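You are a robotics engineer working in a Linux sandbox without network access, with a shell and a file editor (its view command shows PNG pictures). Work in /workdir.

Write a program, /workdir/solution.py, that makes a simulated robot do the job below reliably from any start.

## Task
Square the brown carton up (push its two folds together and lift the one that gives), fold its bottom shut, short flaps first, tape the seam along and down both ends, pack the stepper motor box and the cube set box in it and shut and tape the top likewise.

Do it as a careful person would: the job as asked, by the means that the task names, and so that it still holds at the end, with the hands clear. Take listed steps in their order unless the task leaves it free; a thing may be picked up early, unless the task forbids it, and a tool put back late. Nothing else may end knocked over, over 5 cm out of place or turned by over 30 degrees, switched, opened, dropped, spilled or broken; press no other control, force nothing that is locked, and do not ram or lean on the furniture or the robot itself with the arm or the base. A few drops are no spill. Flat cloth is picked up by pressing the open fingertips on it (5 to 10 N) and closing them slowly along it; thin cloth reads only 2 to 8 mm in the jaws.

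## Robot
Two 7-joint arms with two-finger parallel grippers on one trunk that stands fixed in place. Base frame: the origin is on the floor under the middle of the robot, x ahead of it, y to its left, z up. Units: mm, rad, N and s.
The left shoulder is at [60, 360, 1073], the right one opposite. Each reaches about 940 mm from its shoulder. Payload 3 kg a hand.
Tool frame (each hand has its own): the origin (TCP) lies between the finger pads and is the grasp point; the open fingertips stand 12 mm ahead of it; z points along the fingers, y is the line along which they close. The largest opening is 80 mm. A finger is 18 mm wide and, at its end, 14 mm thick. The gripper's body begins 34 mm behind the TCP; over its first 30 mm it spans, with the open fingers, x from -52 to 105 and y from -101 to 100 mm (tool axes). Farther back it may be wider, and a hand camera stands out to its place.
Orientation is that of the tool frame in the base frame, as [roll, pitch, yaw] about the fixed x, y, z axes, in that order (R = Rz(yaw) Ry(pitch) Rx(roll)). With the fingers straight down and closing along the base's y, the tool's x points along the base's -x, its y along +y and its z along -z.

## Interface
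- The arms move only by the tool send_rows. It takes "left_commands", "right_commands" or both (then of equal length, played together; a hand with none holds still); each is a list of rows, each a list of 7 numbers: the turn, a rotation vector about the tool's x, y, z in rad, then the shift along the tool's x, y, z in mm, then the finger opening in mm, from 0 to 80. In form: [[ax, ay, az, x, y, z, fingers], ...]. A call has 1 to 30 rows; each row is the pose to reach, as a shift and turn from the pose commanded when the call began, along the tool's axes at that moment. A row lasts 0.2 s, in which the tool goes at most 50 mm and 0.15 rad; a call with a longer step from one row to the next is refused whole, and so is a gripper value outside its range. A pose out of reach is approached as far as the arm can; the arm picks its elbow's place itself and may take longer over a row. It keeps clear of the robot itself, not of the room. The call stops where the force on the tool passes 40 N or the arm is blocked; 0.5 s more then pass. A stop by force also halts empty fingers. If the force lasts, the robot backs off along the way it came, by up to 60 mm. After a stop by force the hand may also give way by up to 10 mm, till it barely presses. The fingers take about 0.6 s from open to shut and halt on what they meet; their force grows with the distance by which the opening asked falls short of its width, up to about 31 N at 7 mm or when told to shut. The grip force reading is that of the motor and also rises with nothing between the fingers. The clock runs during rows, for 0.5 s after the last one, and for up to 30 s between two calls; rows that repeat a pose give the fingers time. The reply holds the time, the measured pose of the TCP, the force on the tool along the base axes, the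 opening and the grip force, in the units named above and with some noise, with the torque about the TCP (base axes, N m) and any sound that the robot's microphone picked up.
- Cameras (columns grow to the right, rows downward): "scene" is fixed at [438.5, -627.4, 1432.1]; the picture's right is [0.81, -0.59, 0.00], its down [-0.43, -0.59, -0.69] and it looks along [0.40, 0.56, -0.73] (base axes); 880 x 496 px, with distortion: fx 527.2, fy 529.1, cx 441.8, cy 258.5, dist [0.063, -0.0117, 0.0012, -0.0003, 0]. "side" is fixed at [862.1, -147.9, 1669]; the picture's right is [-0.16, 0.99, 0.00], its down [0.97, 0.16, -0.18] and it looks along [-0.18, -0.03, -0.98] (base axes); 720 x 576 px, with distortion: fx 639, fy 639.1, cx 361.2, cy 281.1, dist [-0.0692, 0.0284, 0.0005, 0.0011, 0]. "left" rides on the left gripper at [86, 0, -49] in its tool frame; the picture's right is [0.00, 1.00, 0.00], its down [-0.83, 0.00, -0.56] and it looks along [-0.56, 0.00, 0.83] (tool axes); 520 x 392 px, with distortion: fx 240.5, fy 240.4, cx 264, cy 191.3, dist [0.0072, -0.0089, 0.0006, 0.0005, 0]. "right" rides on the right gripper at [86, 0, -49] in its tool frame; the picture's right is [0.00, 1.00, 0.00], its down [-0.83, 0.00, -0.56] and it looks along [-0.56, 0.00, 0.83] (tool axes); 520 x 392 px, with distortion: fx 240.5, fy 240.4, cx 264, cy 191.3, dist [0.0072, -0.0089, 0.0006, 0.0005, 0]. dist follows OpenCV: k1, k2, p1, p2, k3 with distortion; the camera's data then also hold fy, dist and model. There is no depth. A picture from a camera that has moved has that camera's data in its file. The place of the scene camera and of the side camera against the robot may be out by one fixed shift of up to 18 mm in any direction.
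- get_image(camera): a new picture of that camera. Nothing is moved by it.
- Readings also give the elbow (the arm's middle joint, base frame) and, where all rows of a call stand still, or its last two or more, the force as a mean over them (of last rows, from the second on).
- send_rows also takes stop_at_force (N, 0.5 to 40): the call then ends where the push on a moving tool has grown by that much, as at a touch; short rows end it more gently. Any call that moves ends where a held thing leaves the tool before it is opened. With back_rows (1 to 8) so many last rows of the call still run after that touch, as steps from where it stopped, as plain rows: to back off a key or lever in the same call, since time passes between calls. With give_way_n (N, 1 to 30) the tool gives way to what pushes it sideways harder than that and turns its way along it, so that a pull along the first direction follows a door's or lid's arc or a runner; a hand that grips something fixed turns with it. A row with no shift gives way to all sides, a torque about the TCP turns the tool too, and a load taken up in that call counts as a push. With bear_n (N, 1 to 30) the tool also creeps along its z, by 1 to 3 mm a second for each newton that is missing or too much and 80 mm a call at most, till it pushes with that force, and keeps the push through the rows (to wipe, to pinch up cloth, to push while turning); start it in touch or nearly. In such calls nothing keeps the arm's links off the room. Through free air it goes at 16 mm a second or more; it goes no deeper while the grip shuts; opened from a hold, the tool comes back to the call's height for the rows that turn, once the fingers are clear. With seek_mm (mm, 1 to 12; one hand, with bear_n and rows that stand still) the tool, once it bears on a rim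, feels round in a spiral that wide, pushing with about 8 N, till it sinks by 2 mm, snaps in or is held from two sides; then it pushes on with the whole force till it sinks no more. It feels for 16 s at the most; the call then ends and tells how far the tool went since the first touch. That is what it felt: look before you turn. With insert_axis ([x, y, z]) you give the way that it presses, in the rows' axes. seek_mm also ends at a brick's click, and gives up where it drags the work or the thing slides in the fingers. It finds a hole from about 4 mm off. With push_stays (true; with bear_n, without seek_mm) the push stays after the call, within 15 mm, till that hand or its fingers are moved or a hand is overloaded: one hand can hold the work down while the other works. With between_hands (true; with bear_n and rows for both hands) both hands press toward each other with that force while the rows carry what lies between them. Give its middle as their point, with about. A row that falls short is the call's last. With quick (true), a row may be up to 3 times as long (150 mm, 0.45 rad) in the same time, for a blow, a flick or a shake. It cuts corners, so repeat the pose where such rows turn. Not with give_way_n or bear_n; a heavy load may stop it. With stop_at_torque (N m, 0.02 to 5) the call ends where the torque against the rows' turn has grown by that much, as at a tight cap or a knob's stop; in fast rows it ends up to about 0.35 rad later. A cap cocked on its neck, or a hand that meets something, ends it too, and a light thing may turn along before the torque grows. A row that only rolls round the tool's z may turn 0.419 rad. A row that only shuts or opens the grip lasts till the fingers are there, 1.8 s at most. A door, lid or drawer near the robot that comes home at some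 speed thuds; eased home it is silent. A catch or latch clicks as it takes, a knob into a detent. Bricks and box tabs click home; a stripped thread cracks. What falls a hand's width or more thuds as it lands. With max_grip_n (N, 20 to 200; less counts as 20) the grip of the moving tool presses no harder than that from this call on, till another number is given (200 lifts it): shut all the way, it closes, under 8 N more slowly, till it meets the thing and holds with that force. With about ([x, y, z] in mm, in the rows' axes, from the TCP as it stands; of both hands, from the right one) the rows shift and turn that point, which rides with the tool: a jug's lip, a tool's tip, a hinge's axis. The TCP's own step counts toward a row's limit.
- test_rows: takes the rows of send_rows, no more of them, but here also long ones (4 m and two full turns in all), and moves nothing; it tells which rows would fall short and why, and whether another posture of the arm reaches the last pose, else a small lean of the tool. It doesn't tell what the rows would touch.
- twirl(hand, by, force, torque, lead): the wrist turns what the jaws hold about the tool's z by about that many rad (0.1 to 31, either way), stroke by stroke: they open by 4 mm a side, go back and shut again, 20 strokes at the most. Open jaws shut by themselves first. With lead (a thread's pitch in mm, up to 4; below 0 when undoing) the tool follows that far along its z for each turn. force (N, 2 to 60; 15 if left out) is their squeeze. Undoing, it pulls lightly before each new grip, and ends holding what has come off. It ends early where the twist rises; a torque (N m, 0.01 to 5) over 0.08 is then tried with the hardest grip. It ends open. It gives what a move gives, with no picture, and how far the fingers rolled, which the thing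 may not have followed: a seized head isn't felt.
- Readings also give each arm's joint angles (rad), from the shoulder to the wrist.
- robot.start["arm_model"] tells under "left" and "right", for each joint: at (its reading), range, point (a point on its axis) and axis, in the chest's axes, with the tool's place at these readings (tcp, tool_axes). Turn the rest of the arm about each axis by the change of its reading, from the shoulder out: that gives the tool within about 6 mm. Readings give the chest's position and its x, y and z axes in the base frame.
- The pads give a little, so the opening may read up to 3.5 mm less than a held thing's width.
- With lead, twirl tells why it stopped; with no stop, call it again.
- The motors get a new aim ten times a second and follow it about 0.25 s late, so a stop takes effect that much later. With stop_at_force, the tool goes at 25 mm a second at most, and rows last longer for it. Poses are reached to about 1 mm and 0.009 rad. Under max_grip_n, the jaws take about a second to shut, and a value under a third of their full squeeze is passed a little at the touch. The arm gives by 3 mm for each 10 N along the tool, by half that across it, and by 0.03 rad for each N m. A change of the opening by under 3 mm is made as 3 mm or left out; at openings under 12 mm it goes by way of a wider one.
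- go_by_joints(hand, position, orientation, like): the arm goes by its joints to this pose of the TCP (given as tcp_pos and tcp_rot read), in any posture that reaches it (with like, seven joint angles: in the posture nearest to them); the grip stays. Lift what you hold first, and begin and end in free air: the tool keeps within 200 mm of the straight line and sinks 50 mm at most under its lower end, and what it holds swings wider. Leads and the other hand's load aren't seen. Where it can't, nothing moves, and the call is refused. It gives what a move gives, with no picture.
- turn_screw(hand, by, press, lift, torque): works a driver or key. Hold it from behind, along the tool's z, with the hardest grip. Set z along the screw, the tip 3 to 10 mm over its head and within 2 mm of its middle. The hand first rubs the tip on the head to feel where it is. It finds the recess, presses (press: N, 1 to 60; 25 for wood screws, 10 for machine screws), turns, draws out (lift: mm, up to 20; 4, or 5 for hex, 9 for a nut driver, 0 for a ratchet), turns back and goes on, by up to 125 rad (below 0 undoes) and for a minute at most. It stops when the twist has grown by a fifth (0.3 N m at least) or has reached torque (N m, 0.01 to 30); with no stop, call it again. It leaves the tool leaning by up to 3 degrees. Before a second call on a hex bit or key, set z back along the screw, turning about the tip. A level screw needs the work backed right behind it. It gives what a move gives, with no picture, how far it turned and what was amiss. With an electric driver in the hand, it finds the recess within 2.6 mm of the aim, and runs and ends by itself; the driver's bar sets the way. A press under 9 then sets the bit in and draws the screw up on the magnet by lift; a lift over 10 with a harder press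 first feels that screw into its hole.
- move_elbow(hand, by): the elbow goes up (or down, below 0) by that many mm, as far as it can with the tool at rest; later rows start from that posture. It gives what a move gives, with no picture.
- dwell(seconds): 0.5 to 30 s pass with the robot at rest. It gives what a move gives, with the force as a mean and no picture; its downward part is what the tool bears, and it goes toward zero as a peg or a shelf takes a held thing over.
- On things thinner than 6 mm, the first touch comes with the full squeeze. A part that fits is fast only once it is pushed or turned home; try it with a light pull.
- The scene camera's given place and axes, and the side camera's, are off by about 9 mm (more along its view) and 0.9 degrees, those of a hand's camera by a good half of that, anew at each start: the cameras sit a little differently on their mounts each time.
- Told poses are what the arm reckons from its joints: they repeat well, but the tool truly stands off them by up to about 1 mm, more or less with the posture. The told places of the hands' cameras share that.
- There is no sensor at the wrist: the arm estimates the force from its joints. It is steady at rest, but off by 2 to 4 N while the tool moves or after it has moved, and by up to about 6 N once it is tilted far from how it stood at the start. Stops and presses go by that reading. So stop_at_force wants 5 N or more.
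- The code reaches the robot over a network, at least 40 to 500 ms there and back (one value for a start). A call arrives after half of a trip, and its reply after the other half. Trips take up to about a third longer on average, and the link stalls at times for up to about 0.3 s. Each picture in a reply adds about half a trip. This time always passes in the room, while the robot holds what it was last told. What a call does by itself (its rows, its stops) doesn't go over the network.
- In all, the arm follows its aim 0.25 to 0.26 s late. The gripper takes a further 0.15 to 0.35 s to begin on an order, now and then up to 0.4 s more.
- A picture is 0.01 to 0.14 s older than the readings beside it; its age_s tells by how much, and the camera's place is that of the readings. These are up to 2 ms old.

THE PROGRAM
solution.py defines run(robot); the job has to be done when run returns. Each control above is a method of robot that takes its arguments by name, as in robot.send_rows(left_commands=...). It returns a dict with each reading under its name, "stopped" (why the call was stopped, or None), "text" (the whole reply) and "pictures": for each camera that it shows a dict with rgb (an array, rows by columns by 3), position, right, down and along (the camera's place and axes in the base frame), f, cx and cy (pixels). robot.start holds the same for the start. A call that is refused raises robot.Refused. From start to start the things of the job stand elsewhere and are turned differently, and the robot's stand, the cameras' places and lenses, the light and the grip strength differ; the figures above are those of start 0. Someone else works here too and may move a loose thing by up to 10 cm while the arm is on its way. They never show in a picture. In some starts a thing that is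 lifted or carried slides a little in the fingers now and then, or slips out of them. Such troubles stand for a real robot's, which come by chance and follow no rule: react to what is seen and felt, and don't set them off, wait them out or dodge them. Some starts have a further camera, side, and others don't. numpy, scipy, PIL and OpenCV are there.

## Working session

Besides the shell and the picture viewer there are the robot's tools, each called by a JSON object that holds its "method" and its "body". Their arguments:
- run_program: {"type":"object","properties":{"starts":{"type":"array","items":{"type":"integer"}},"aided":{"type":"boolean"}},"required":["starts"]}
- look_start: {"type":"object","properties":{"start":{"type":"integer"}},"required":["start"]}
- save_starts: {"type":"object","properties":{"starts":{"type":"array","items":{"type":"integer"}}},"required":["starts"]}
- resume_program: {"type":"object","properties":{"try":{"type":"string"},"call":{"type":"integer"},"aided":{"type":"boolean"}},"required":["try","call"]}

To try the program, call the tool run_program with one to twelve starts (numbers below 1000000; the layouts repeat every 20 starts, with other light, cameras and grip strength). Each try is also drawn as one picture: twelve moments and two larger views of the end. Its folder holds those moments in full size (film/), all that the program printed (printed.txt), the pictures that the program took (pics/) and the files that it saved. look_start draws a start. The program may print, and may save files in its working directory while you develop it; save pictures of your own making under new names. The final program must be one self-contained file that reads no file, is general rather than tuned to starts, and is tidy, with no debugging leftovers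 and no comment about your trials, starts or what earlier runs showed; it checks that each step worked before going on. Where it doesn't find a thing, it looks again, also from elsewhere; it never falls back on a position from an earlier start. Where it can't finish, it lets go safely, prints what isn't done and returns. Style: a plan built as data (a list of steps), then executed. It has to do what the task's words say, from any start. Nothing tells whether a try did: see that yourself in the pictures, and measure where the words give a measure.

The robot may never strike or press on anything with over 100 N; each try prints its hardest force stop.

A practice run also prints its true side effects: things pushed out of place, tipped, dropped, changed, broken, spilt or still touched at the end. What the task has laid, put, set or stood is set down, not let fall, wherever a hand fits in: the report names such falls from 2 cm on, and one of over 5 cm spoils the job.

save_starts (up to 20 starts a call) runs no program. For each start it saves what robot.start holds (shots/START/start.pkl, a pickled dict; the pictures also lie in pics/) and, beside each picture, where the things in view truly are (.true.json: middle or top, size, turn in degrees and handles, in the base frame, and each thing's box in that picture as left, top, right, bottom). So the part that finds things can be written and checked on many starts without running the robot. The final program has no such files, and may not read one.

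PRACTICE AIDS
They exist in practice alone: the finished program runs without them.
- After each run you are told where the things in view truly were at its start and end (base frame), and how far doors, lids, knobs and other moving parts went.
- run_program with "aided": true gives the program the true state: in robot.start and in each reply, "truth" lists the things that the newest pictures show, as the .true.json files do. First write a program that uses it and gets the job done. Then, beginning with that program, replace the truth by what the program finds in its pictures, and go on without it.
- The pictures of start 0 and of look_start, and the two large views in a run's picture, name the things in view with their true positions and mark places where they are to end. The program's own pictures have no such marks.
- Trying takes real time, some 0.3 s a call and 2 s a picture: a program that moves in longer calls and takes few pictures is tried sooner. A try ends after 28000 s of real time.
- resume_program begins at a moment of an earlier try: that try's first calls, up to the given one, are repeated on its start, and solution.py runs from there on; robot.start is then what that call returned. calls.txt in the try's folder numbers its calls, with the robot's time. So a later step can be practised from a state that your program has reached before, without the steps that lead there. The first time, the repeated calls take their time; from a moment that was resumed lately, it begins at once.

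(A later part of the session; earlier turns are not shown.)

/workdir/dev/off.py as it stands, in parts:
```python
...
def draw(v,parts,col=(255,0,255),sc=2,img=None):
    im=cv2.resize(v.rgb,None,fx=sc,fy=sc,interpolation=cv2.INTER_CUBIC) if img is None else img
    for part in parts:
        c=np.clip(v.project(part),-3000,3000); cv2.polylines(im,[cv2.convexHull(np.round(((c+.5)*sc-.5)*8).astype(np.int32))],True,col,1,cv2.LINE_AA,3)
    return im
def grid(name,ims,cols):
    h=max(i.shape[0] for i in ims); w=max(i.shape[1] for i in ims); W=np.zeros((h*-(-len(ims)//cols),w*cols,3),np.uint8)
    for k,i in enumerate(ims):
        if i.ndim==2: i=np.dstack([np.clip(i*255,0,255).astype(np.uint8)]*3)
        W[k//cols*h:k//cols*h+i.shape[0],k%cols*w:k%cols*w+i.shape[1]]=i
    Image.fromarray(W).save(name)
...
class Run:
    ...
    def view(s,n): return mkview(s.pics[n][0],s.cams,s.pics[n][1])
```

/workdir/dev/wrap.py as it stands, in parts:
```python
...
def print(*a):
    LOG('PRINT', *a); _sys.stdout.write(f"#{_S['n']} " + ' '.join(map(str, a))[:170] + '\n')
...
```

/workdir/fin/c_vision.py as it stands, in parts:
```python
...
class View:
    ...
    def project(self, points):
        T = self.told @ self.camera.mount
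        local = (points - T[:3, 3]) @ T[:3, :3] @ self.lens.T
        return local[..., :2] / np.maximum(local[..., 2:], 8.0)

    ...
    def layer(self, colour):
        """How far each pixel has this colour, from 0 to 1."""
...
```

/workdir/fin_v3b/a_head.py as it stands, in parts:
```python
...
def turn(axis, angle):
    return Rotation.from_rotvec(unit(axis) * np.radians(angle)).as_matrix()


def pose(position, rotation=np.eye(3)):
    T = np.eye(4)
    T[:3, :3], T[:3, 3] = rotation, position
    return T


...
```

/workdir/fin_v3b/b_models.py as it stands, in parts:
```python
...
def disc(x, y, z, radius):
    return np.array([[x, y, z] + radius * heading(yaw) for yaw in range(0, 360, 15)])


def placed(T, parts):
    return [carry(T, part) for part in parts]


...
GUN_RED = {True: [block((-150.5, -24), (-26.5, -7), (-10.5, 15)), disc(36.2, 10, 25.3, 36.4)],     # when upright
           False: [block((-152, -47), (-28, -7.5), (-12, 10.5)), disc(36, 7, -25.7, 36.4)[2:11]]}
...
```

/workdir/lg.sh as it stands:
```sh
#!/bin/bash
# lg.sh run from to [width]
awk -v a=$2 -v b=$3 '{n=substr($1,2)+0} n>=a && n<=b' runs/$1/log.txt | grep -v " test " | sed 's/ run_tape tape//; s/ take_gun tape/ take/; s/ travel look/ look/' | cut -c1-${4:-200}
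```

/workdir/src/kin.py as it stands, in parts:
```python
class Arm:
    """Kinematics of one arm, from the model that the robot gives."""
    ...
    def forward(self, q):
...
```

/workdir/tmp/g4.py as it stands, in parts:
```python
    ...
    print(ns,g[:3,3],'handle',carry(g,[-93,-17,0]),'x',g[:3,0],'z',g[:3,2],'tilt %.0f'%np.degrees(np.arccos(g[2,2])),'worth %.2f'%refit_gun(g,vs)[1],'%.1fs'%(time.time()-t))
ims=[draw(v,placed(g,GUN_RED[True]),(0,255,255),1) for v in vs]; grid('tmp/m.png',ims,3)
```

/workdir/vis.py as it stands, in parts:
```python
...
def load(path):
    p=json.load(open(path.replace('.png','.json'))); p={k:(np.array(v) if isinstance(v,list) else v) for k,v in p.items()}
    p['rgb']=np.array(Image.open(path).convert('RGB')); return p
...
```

View /workdir/runs/045_start17/film.png

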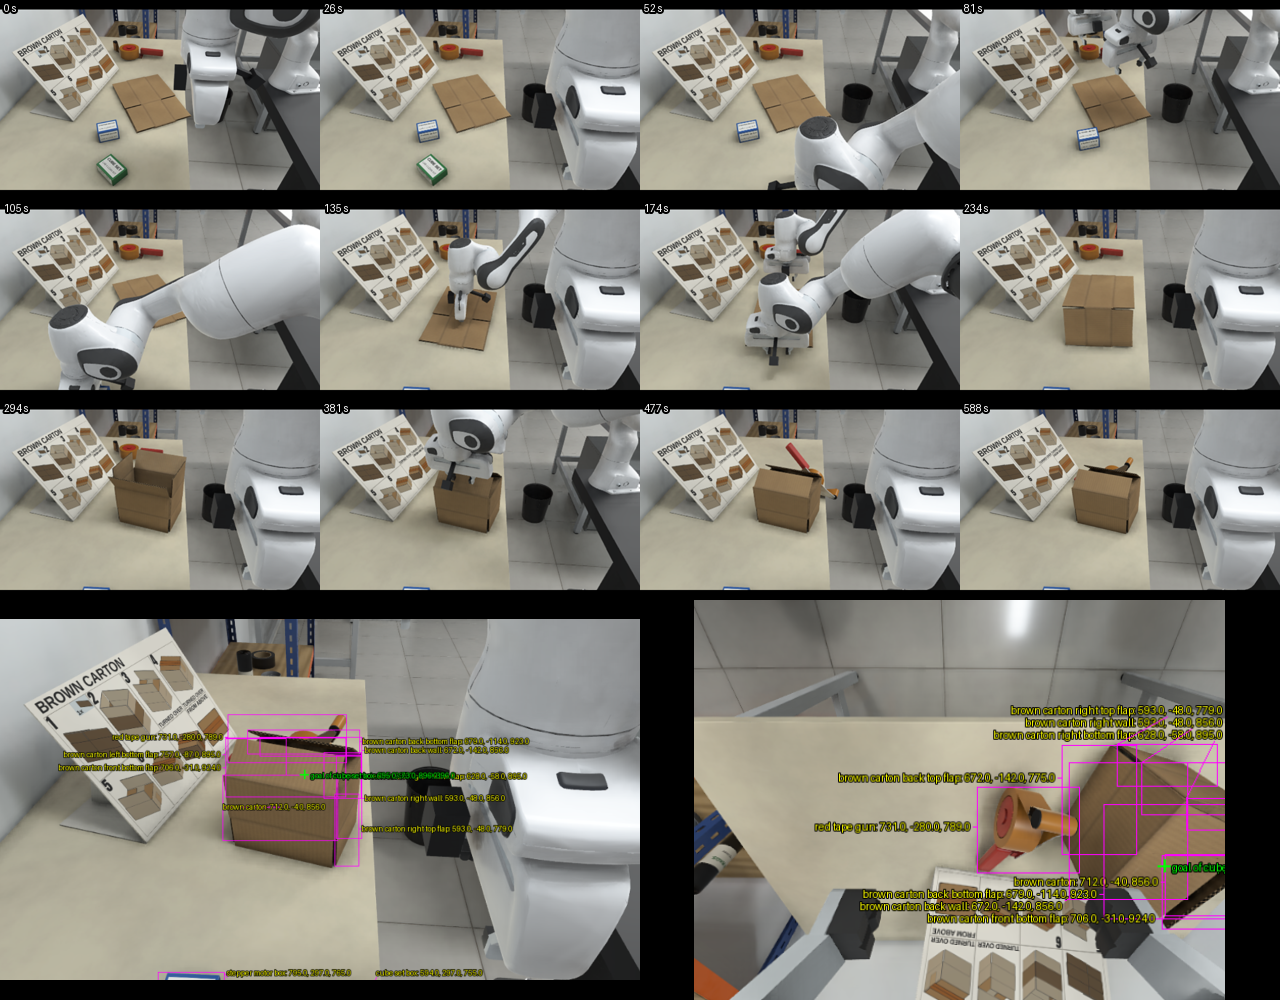

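```bash
cd /workdir && cat dev/off.py; for s in 5 7 8 12 14 17 0 11; do echo "== $s"; n=$(grep INJECT runs/045_start$s/log.txt | head -3); echo "$n"; first=$(grep INJECT runs/045_start$s/log.txt | tail -1 | sed 's/#\([0-9]*\).*/\1/'); ./lg.sh 045_start$s $first 9999 260 | grep -E "pic|find_gun|refit_gun|PRINT" | sed 's/C\[[^G]*G\[/G[/; s/Cfront[^G]*G\[/G[/' | cut -c1-130 | head -9; done
```

```text
"""offline helpers on the final program's parts"""
import json,glob,pickle,time,sys
from PIL import Image
for f in sorted(glob.glob('/workdir/fin/[abc]_*.py')): exec(open(f).read())
np.set_printoptions(precision=2,suppress=True,linewidth=170)
def loadp(path):
    p=json.load(open(path.replace('.png','.json'))); p['rgb']=np.array(Image.open(path).convert('RGB')); return p
def toolof(p):
    R=np.column_stack([p['right'],p['down'],p['along']])@CAMERA_AXES.T; return pose(np.array(p['position'])-R@CAMERA_PLACE,R)
def mkview(path,cams,opening=80):
    p=loadp(path); v=View(p,cams['left' if 'left' in path else 'right'],toolof(p),opening); v.rgb=cv2.undistort(p['rgb'],v.lens,np.array(p['dist'])); v.name=path; return v
def draw(v,parts,col=(255,0,255),sc=2,img=None):
    im=cv2.resize(v.rgb,None,fx=sc,fy=sc,interpolation=cv2.INTER_CUBIC) if img is None else img
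    for part in parts:
        c=np.clip(v.project(part),-3000,3000); cv2.polylines(im,[cv2.convexHull(np.round(((c+.5)*sc-.5)*8).astype(np.int32))],True,col,1,cv2.LINE_AA,3)
    return im
def grid(name,ims,cols):
    h=max(i.shape[0] for i in ims); w=max(i.shape[1] for i in ims); W=np.zeros((h*-(-len(ims)//cols),w*cols,3),np.uint8)
    for k,i in enumerate(ims):
        if i.ndim==2: i=np.dstack([np.clip(i*255,0,255).astype(np.uint8)]*3)
        W[k//cols*h:k//cols*h+i.shape[0],k%cols*w:k%cols*w+i.shape[1]]=i
    Image.fromarray(W).save(name)
def unpack(v):
    if not isinstance(v,dict): return v
    k=v.get('_')
    if k is None: return {a:unpack(x) for a,x in v.items()}
    if k=='array': return np.array(v['v'])
    if k=='Camera': c=Camera(); vars(c).update(unpack(v['v'])); return c
    x=[unpack(y) for y in v['v']]
    return tuple(x) if k=='tuple' else x if k=='list' else globals()[k](*x)
class Run:
    def __init__(s,d):
        s.d=d=d if '/' in d else '/workdir/runs/'+d; s.log=json.load(open(d+'/log.json'))
        s.states={x['step']:unpack(x['state']) for x in s.log['states']}; s.cams=s.states[max(s.states)]['cameras']
        fs=[f for f in sorted(glob.glob(d+'/pics/*.png'),key=lambda f:int(f.split('/')[-1].split('_')[0]))]
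        fs=fs[-len(s.log['pics']):]; s.pics={p[0]:(f,p[2],p[3]) for f,p in zip(fs,s.log['pics'])}
        assert all(p[1] in f for f,p in zip(fs,s.log['pics']))
    def view(s,n): return mkview(s.pics[n][0],s.cams,s.pics[n][1])
== 5
#506 INJECT 10
#507 PRINT Trouble (tape the top): injected drop 10.
#515 pic left look see_carton  G[596,-228,827] y152.0 t90
#516 pic right look see_carton  G[596,-228,827] y152.0 t90
#519 pic right look see_gun ready_gun  G[596,-228,827] y152.0 t90
#519 = find_gun None 0.3s
#522 pic left look see_gun ready_gun  G[596,-228,827] y152.0 t90
#523 pic right look see_gun ready_gun  G[596,-228,827] y152.0 t90
#523 = find_gun T[540,-225,886.6] y152.3 z-48.2 3.9s
#528 pic right grip_gun shift_gun bring_gun ready_gun  G[596,-228,827] y152.0 t90
== 7
#186 INJECT 8
#457 INJECT 10
#458 PRINT Trouble (tape the top): injected drop 10.
#466 pic left look see_carton  G[639,-239,827] y171.0 t90
#467 pic right look see_carton  G[639,-239,827] y171.0 t90
#470 pic right look see_gun ready_gun  G[639,-239,827] y171.0 t90
#470 = find_gun None 0.3s
#473 pic left look see_gun ready_gun  G[639,-239,827] y171.0 t90
#474 pic right look see_gun ready_gun  G[639,-239,827] y171.0 t90
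#474 = find_gun T[576.8,-246.5,883.3] y166.8 z-54.9 3.7s
#479 pic right grip_gun shift_gun bring_gun ready_gun  G[639,-239,827] y171.0 t90
== 8
#199 INJECT 10
#200 PRINT Trouble (tape the bottom): injected drop 10.
#208 pic left look see_carton  G[605,-247,827] y164.0 t90
#209 pic right look see_carton  G[605,-247,827] y164.0 t90
#212 pic right look see_gun ready_gun  G[605,-247,827] y164.0 t90
#212 = find_gun None 0.5s
#216 pic left look see_gun ready_gun  G[605,-247,827] y164.0 t90
#217 pic right look see_gun ready_gun  G[605,-247,827] y164.0 t90
#217 = find_gun T[604.4,-250,836.2] y161.2 z-54.5 3.6s
#222 PRINT Trouble (ready the gun for the bottom): a pose is out of reach.
== 12
#451 INJECT 6
#495 INJECT 10
#496 PRINT Trouble (tape the top): injected drop 10.
#504 pic left look see_carton  G[604,-234,827] y164.0 t90
#505 pic right look see_carton  G[604,-234,827] y164.0 t90
#508 pic right look see_gun ready_gun  G[604,-234,827] y164.0 t90
#508 = find_gun None 0.3s
#511 pic left look see_gun ready_gun  G[604,-234,827] y164.0 t90
#512 pic right look see_gun ready_gun  G[604,-234,827] y164.0 t90
#512 = find_gun T[594.7,-235.3,841.9] y161.5 z-53.4 3.7s
#517 pic right grip_gun shift_gun bring_gun ready_gun  G[604,-234,827] y164.0 t90
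== 14
#435 INJECT 11
#436 PRINT Trouble (tape the top): injected drop 11.
#444 pic left look see_carton  G[754,-188,789] y167.0 t90
#445 pic right look see_carton  G[754,-188,789] y167.0 t90
#448 pic right look see_gun ready_gun  Cfront[694,8,787] y-14.0 t90 S[639,-57,772] y-16.0 Q[713,-81,762] y-16.0
#448 = find_gun None 0.3s
#451 pic left look see_gun ready_gun  G[754,-188,789] y167.0 t90
#452 pic right look see_gun ready_gun  G[754,-188,789] y167.0 t90
#452 = find_gun T[745.9,-192,806.8] y169.5 z24.0 3.7s
#461 pic right look see_gun bring_gun ready_gun  G[754,-188,789] y167.0 t90
== 17
#215 INJECT 10
#216 PRINT Trouble (tape the bottom): injected drop 10.
#224 pic left look see_carton  G[624,-252,827] y165.0 t90
#225 pic right look see_carton  G[624,-252,827] y165.0 t90
#228 pic right look see_gun ready_gun  G[624,-252,827] y165.0 t90
#228 = find_gun None 0.3s
#232 pic left look see_gun ready_gun  G[624,-252,827] y165.0 t90
#233 pic right look see_gun ready_gun  G[624,-252,827] y165.0 t90
#233 = find_gun T[560.5,-254.1,883.7] y162.5 z-53.2 3.7s
#238 pic right grip_gun shift_gun bring_gun ready_gun  G[624,-252,827] y165.0 t90
== 0
#427 INJECT 9
#428 PRINT Trouble (tape the top): injected drop 9.
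#436 pic left look see_carton  G[669,-287,809] y-113.0 t90
#437 pic right look see_carton  G[669,-287,809] y-113.0 t90
#440 pic right look see_gun ready_gun  G[669,-287,809] y-113.0 t90
#440 = find_gun None 0.3s
#443 pic left look see_gun ready_gun  G[669,-287,809] y-113.0 t90
#444 pic right look see_gun ready_gun  G[669,-287,809] y-113.0 t90
#444 = find_gun T[759,-141.7,843.6] y61.5 z5.1 3.6s
#449 pic right grip_gun shift_gun bring_gun ready_gun  G[669,-287,809] y-113.0 t90
== 11
#186 INJECT 11
#187 PRINT Trouble (tape the bottom): injected drop 11.
#195 pic left look see_carton  G[907,-205,769] y103.0
#196 pic right look see_carton  G[907,-205,769] y103.0
#199 pic right look see_gun ready_gun  G[907,-205,769] y103.0
#199 = find_gun T[906.5,-204.7,768.3] y102.6 z-0.0 0.5s
#215 PRINT Trouble (ready the gun for the bottom): stopped in row 11 (right hand): the arm was blocked (forearm on something outsi
#223 pic left look see_carton  G[907,-205,769] y103.0
#224 pic right look see_carton  G[907,-205,769] y103.0
#227 pic right look see_gun ready_gun  G[907,-205,769] y103.0
```

```bash
cd /workdir && for f in runs/04[0-5]*/log.txt; do grep -H "STOP.*held thing" $f | sed 's/runs.//; s/.log.txt//; s/e\[.*STOP//' | cut -c1-150; done; echo; for f in runs/04[0-5]*/log.txt; do grep -H "has slid\|not in the jaws" $f | sed 's/runs.//; s/.log.txt//'| cut -c1-150; done; ./lg.sh 045_start11 199 216 250
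```

```text
040_start1:#155 379s  take_gun tape l[622,-58,922]  stopped in row 10 (right hand): the held thing left the tool; the commanded pose is now the measur
040_start13:#64 86s  carry_box shift_box stow_boxes l[792,288,782]  stopped in row 15 (left hand): the held thing left the tool; the commanded pose is
040_start5:#355 804s  put_gun_back tape r[714,-383,1120]  stopped in row 13 (right hand): the held thing left the tool; the commanded pose is now the 
044_start14:#203 435s  take_gun tape r[693,-376,962]  stopped in row 30 (right hand): the held thing left the tool; the commanded pose is now the meas
044_start14:#482 1044s  take_gun tape l[610,-45,853]  stopped in row 5 (right hand): the held thing left the tool; the commanded pose is now the measu
044_start15:#237 474s  put_gun_back tape r[687,-379,929]  stopped in row 13 (right hand): the held thing left the tool; the commanded pose is now the 
044_start15:#442 887s  put_gun_back take_gun_away withdraw with r[669,-444,828]  stopped in row 23 (right hand): the held thing left the tool; the com
044_start18:#485 993s  take_gun tape l[606,-46,852]  stopped in row 30 (right hand): the held thing left the tool; the commanded pose is now the measu
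044_start18:#672 1334s  put_gun_back tape r[678,-458,903]  stopped in row 19 (right hand): the held thing left the tool; the commanded pose is now the
045_start14:#245 527s  put_gun_back tape r[675,-533,862]  stopped in row 24 (right hand): the held thing left the tool; the commanded pose is now the 
045_start5:#228 480s  put_gun_back tape r[786,-649,818]  stopped in row 11 (right hand): the held thing left the tool; the commanded pose is now the m

#199 pic right look see_gun ready_gun  C[648.5,-46.5,856] y158.0 t90 w87 b(53,94,53,96) S[795,347,765] y-1.0 Q[597,347,755] y-180.0 G[907,-205,769] y103.0
#199 = find_gun T[906.5,-204.7,768.3] y102.6 z-0.0 0.5s
#201 444s  travel rest bring_gun ready_gun l[500,360,1080] e[0.4,0,0.3] F[-0,-1,-1] o79.8 r[626,-426,977] e[-0.4,-0.3,-0.8] F[-1,-2,-3] o80.1 
#202 447s  travel rest bring_gun ready_gun l[500,360,1080] e[0.2,0.1,0.3] F[-1,-0,-1] o79.8 r[500,-360,1080] e[-0.4,-0.2,0.5] F[-1,-2,-2] o80.1 
#214 454s  travel draw_gun bring_gun ready_gun r[894,-171,849] e[-0.3,0.6,0.1] F[-1,-3,-3] o30.1 T[0.13,-0.26,0.22] 
#215 457s  draw_gun bring_gun ready_gun r[899,-168,821] e[5.3,3.4,18.7] F[-1,-5,-2] o30.1 T[0.32,-0.26,0.2] STOP stopped in row 11 (right hand): the arm was blocked (forearm on something outside); the commanded pose is now 
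#215 PRINT Trouble (ready the gun for the bottom): stopped in row 11 (right hand): the arm was blocked (forearm on something outside).
#216 459s  jaws let_go withdraw withdraw l[500,360,1080] e[0.1,0.1,0.3] F[1,0,-1] o79.8 r[898,-169,819] e[-0.8,-1,-1.5] F[-2,-4,-1] o50.0 T[0.28,-0.18,0.16] 
```

View /workdir/runs/045_start11/film.png

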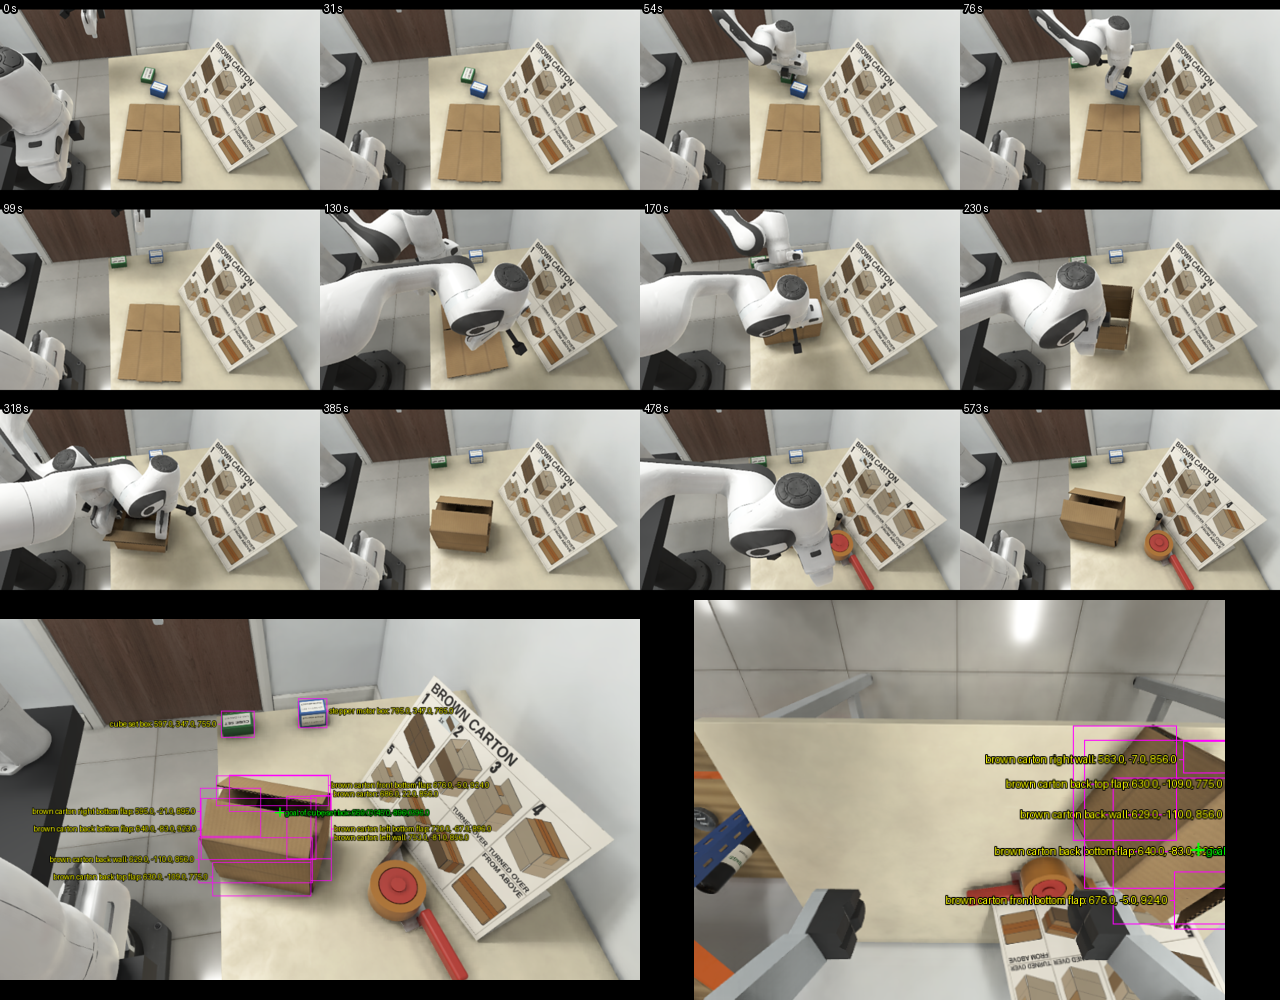

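```bash
cd /workdir && sed -n 1,60p src/kin.py; python - <<'E'
import json
l=json.load(open('runs/045_start11/log.json'))
for n in ('202','214','215','216','243','270'): print(n,l['joints'].get(n,[0,0])[1])
E
grep -n "forearm" runs/045_start11/calls.txt runs/045_start11/log.txt | cut -c1-330
```

```text
class Arm:
    """Kinematics of one arm, from the model that the robot gives."""

    def __init__(self, start, hand):
        m = start['arm_model'][hand]
        chest = np.array(start['chest position'])
        self.q0 = np.array(m['at']); self.range = np.array(m['range'])
        self.points = np.array(m['point']) + chest
        self.axes = np.array([unit(a) for a in m['axis']])
        self.tool = pose(np.array(m['tcp']) + chest, Rot.from_matrix(np.array(m['tool_axes']).T).as_matrix())
        self.K = np.array([np.cross(np.eye(3), a) for a in self.axes]); self.K2 = self.K @ self.K

    def forward(self, q):
        d = (q - self.q0)[:, None, None]
        turns = np.eye(3) + np.sin(d) * self.K + (1 - np.cos(d)) * self.K2
        R, t = np.eye(3), np.zeros(3); P, A = np.empty((7, 3)), np.empty((7, 3))
        for i in range(7):
            P[i], A[i] = R @ self.points[i] + t, R @ self.axes[i]
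            R = R @ turns[i]; t = P[i] - R @ self.points[i]
        return pose(t, R) @ self.tool, P, A

    def solve(self, T, q, steps=30, pull=0.0):
        q = np.array(q, float); lo, hi = self.range.T.copy(); lo[3] = 0.8
        for _ in range(steps):
            F, P, A = self.forward(q)
            e = np.r_[(T[:3, 3] - F[:3, 3]) / 300, Rot.from_matrix(T[:3, :3] @ F[:3, :3].T).as_rotvec()]
            if np.abs(e).max() < 1e-3: break
            J = np.vstack([np.cross(A, F[:3, 3] - P).T / 300, A.T])
            free = np.ones(7)
            for _ in range(3):
                Jf = J * free; Ji = Jf.T @ np.linalg.inv(Jf @ Jf.T + 1e-3 * np.eye(6))
                dq = Ji @ e
                if pull: dq += pull * free * ((np.eye(7) - Ji @ Jf) @ ((((lo + hi) / 2 - q) / (hi - lo) * 2) ** 3 - .25 * q * [0, 0, 1, 0, .3, 0, 0]))
                stuck = ((q <= lo + 1e-6) & (dq < 0)) | ((q >= hi - 1e-6) & (dq > 0))
                if not stuck.any(): break
                free[stuck] = 0
            q = np.clip(q + dq * min(1, 0.3 / (np.abs(dq).max() + 1e-9)), lo, hi)
        return q, np.abs(e).max() < 5e-3
202 [0.185, -0.339, -0.173, 2.403, -0.066, 1.07, 0.052]
214 [0.253, 1.084, -0.044, 1.127, 0.073, 0.407, -0.04]
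215 [0.248, 1.173, -0.035, 1.052, 0.075, 0.37, -0.038]
216 [0.246, 1.171, -0.031, 1.054, 0.075, 0.377, -0.042]
243 [0.283, 1.171, -0.087, 1.061, 0.159, 0.372, -0.086]
270 [0.274, 1.175, -0.075, 1.051, 0.136, 0.37, -0.07]
runs/045_start11/log.txt:235:#215 457s  draw_gun bring_gun ready_gun r[899,-168,821] e[5.3,3.4,18.7] F[-1,-5,-2] o30.1 T[0.32,-0.26,0.2] STOP stopped in row 11 (right hand): the arm was blocked (forearm on something outside); the commanded pose is now 
runs/045_start11/log.txt:236:#215 PRINT Trouble (ready the gun for the bottom): stopped in row 11 (right hand): the arm was blocked (forearm on something outside).
runs/045_start11/log.txt:264:#243 493s  draw_gun bring_gun ready_gun r[898,-170,819] e[54.3,64.6,16.5] F[-1,-4,-3] o29.4 T[0.17,-0.23,0.29] STOP stopped in row 2 (right hand): the arm was blocked (forearm on something outside); the commanded pose is now t
runs/045_start11/log.txt:265:#243 PRINT Trouble (ready the gun for the bottom): stopped in row 2 (right hand): the arm was blocked (forearm on something outside).
runs/045_start11/log.txt:292:#270 528s  draw_gun bring_gun ready_gun r[900,-170,820] e[6.2,1.8,18] F[-1,-5,-2] o30.4 T[0.31,-0.16,0.39] STOP stopped in row 12 (right hand): the arm was blocked (forearm on something outside); the commanded pose is now 
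runs/045_start11/log.txt:293:#270 PRINT Trouble (ready the gun for the bottom): stopped in row 12 (right hand): the arm was blocked (forearm on something outside).
runs/045_start11/log.txt:320:#297 563s  draw_gun bring_gun ready_gun r[898,-169,820] e[5,2.8,17.4] F[-2,-4,-2] o30.4 T[0.29,-0.26,0.1] STOP stopped in row 12 (right hand): the arm was blocked (forearm on something outside); the commanded pose is now 
runs/045_start11/log.txt:321:#297 PRINT Trouble (ready the gun for the bottom): stopped in row 12 (right hand): the arm was blocked (forearm on something outside).
```

```bash
cd /workdir && python - <<'E'
exec(open('dev/off.py').read())
Rot=Rotation
exec(open('src/kin.py').read())
st=pickle.load(open('shots/11/start.pkl','rb'))
a=Arm(st,'right')
F,P,A=a.forward(np.array([0.248, 1.173, -0.035, 1.052, 0.075, 0.37, -0.038]))
print(F); print(P)
E
```

```text
[[  -0.83   -0.22    0.51  899.34]
 [  -0.18    0.98    0.12 -168.36]
 [  -0.52    0.01   -0.85  820.28]
 [   0.      0.      0.      1.  ]]
[[  59.9  -359.9  1073.  ]
 [  59.9  -359.9  1073.  ]
 [ 342.29 -288.41 1195.41]
 [ 373.98 -283.34 1119.39]
 [ 720.48 -206.17  951.29]
 [ 720.48 -206.17  951.29]
 [ 848.71 -180.46  905.66]]
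```

```bash
cd /workdir && python - <<'E'
exec(open('dev/off.py').read())
ims=[]
for run,ns in (('045_start17',(228,232,233,238)),('045_start0',(440,443,444,449)),('045_start14',(448,451,452,461))):
    R=Run(run)
    for n in ns:
        im=R.view(n).rgb.copy(); cv2.putText(im,f'{run[4:]} {n}',(5,20),0,.6,(255,255,0),2); ims.append(im)
grid('tmp/m.png',ims,4)
E
```

```text
(no output)
```

View /workdir/tmp/m.png

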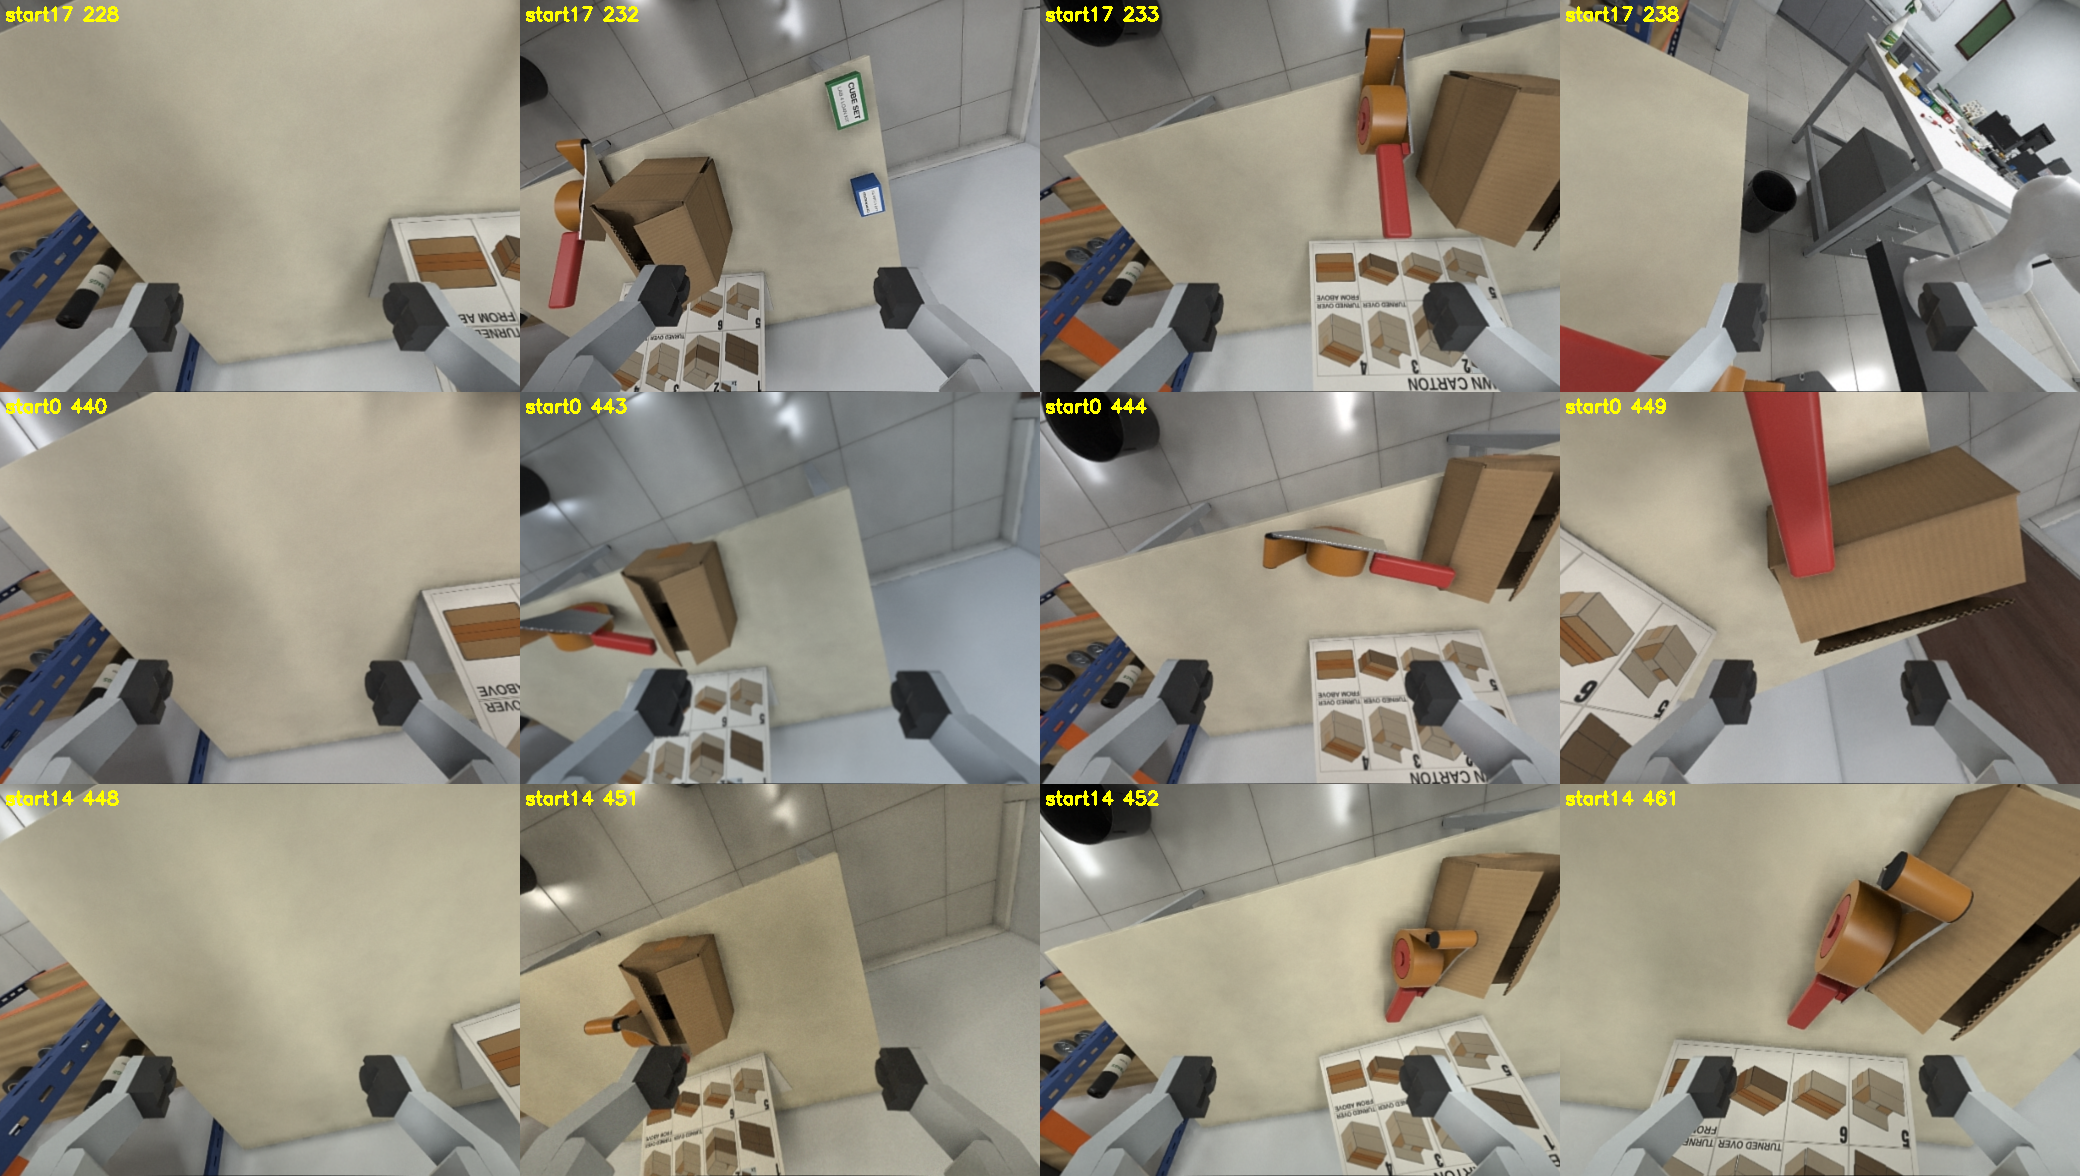

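```bash
cd /workdir && cat > tmp/e1.py <<'E'
exec(open('dev/off.py').read())
def cyl(x,y,r,z0,z1): return np.vstack([disc(x,y,z0,r),disc(x,y,z1,r)])
FULL=[GUN_RED[True][0],cyl(35,7.5,55,-24,24),cyl(141.5,-50.5,12,-24,24),disc(36.2,10,25.3,36.4)]
def true(R,n):
    return [t for t in R.pics[n][2] if t['name']=='red tape gun'][0]
ims=[]
for run,ns,sl in (('045_start17',(232,233),-52),('045_start0',(443,444),-11),('045_start14',(452,461),21)):
    R=Run(run)
    for n in ns:
        t=true(R,n); print(t)
        T=pose(t['centre'],turn(Z,t['yaw'])@turn(Y,-sl)@turn(X,-90))
        v=R.view(n); im=draw(v,placed(T,FULL),sc=3)
        c=(v.project(T[:3,3][None])[0]*3).astype(int); im=np.pad(im,((400,400),(400,400),(0,0)))[c[1]+50:c[1]+750,c[0]+150:c[0]+650]
        ims.append(im)
grid('tmp/m.png',ims,3)
E
python tmp/e1.py
```

```text
{'name': 'red tape gun', 'centre': [624.0, -252.0, 827.0], 'size': [307.0, 125.0, 58.0], 'yaw': 165.0, 'tilt': 90, 'foot_top_z': [671.0, 983.0], 'handles': [[671.0, -264.0, 908.0]]}
{'name': 'red tape gun', 'centre': [624.0, -252.0, 827.0], 'size': [307.0, 125.0, 58.0], 'yaw': 165.0, 'tilt': 90, 'foot_top_z': [671.0, 983.0], 'handles': [[671.0, -264.0, 908.0]]}
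{'name': 'red tape gun', 'centre': [669.0, -287.0, 809.0], 'size': [307.0, 125.0, 58.0], 'yaw': -113.0, 'tilt': 90, 'foot_top_z': [724.0, 893.0], 'handles': [[704.0, -205.0, 840.0]]}
{'name': 'red tape gun', 'centre': [669.0, -287.0, 809.0], 'size': [307.0, 125.0, 58.0], 'yaw': -113.0, 'tilt': 90, 'foot_top_z': [724.0, 893.0], 'handles': [[704.0, -205.0, 840.0]]}
{'name': 'red tape gun', 'centre': [754.0, -188.0, 789.0], 'size': [307.0, 125.0, 58.0], 'yaw': 167.0, 'tilt': 90, 'foot_top_z': [676.0, 903.0], 'handles': [[845.0, -208.0, 772.0]]}
{'name': 'red tape gun', 'centre': [754.0, -188.0, 789.0], 'size': [307.0, 125.0, 58.0], 'yaw': 167.0, 'tilt': 90, 'foot_top_z': [676.0, 903.0], 'handles': [[845.0, -208.0, 772.0]]}
```

View /workdir/tmp/m.png

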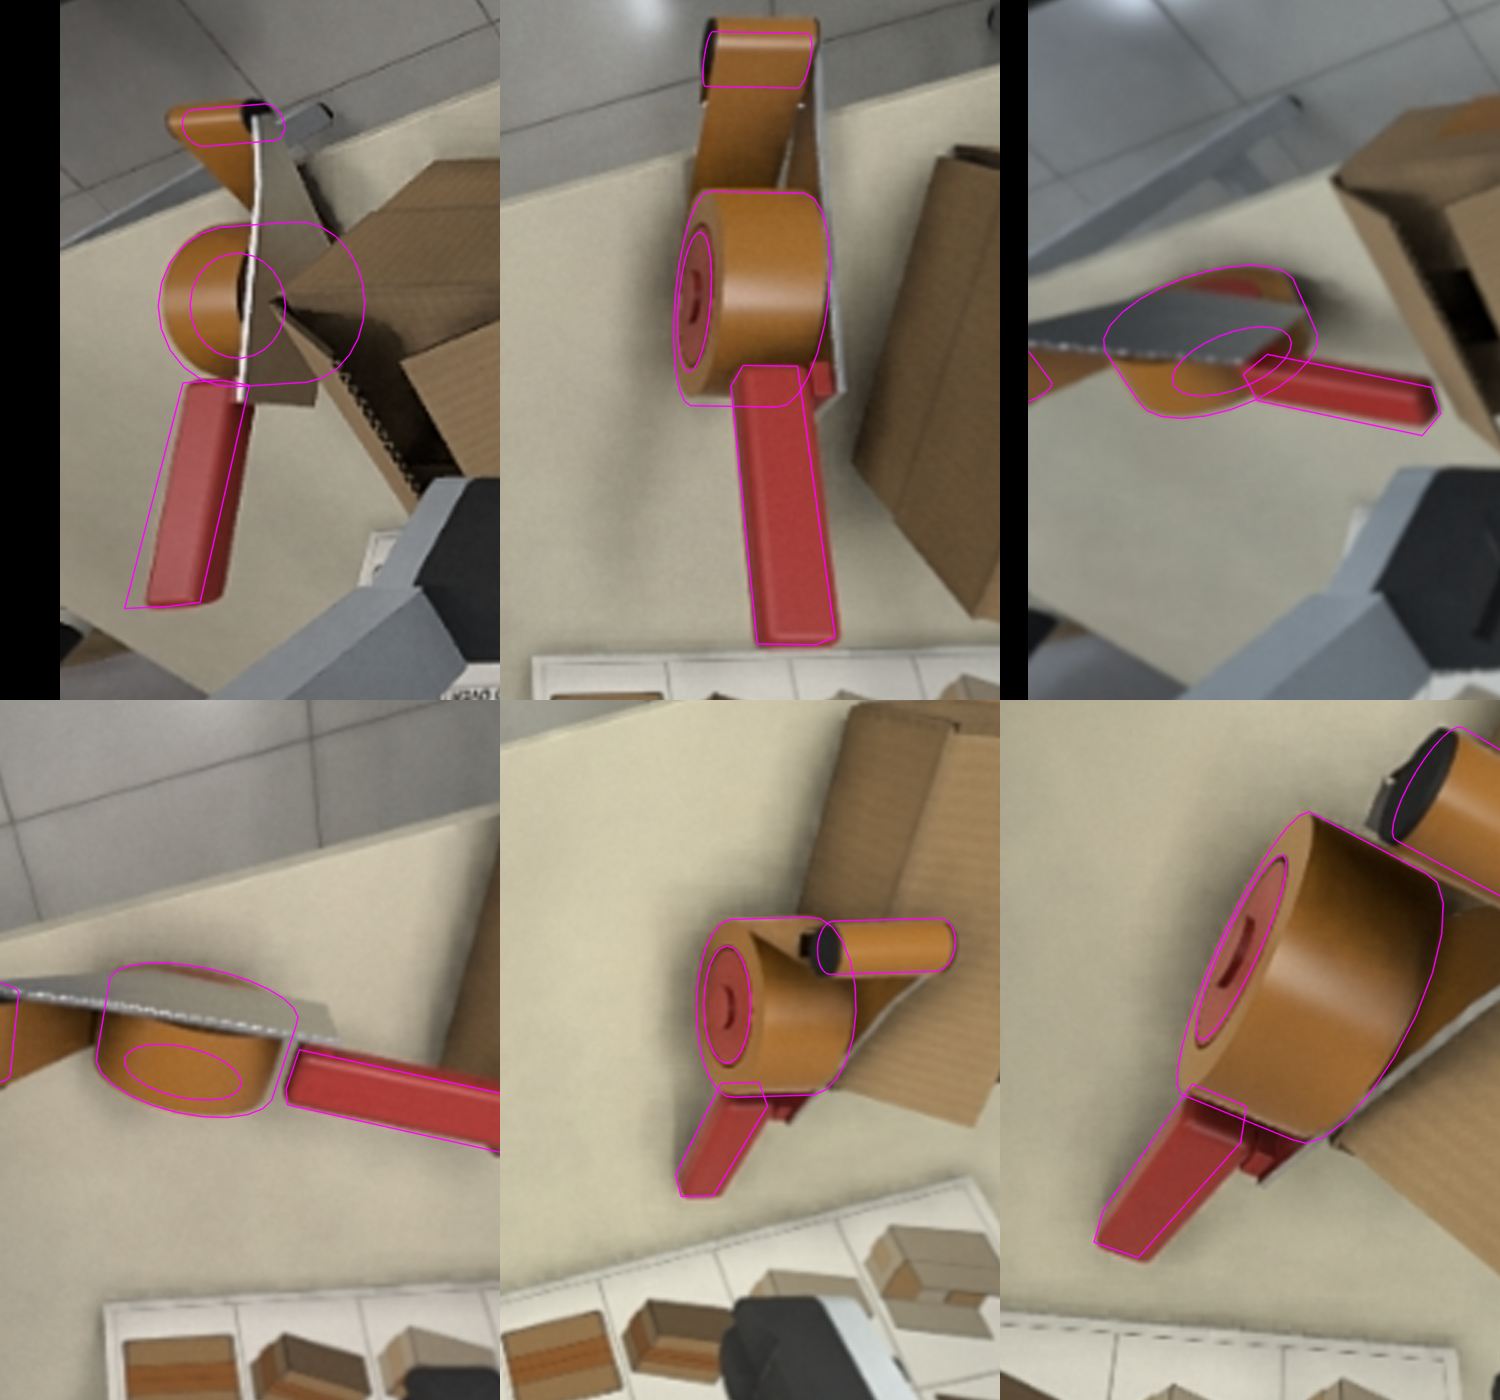

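```bash
cd /workdir && cat > tmp/e2.py <<'E'
exec(open('dev/off.py').read())
ims=[]
for run,ns in (('045_start17',(232,233)),('045_start0',(443,444)),('045_start14',(451,452)),('045_start5',(522,523))):
    R=Run(run)
    for n in ns:
        v=R.view(n); red,blue=np.moveaxis(v.tint-v.camera.bench_tint,2,0)
        a=np.clip((red-0.3)/0.25,0,1); b=np.clip((-blue-0.42)/0.3,0,1)
        ims+= [v.rgb[:300], (np.dstack([a,b,v.layer('red')])*255).astype(np.uint8)[:300]]
grid('tmp/m.png',ims,4)
E
python tmp/e2.py
```

```text
(no output)
```

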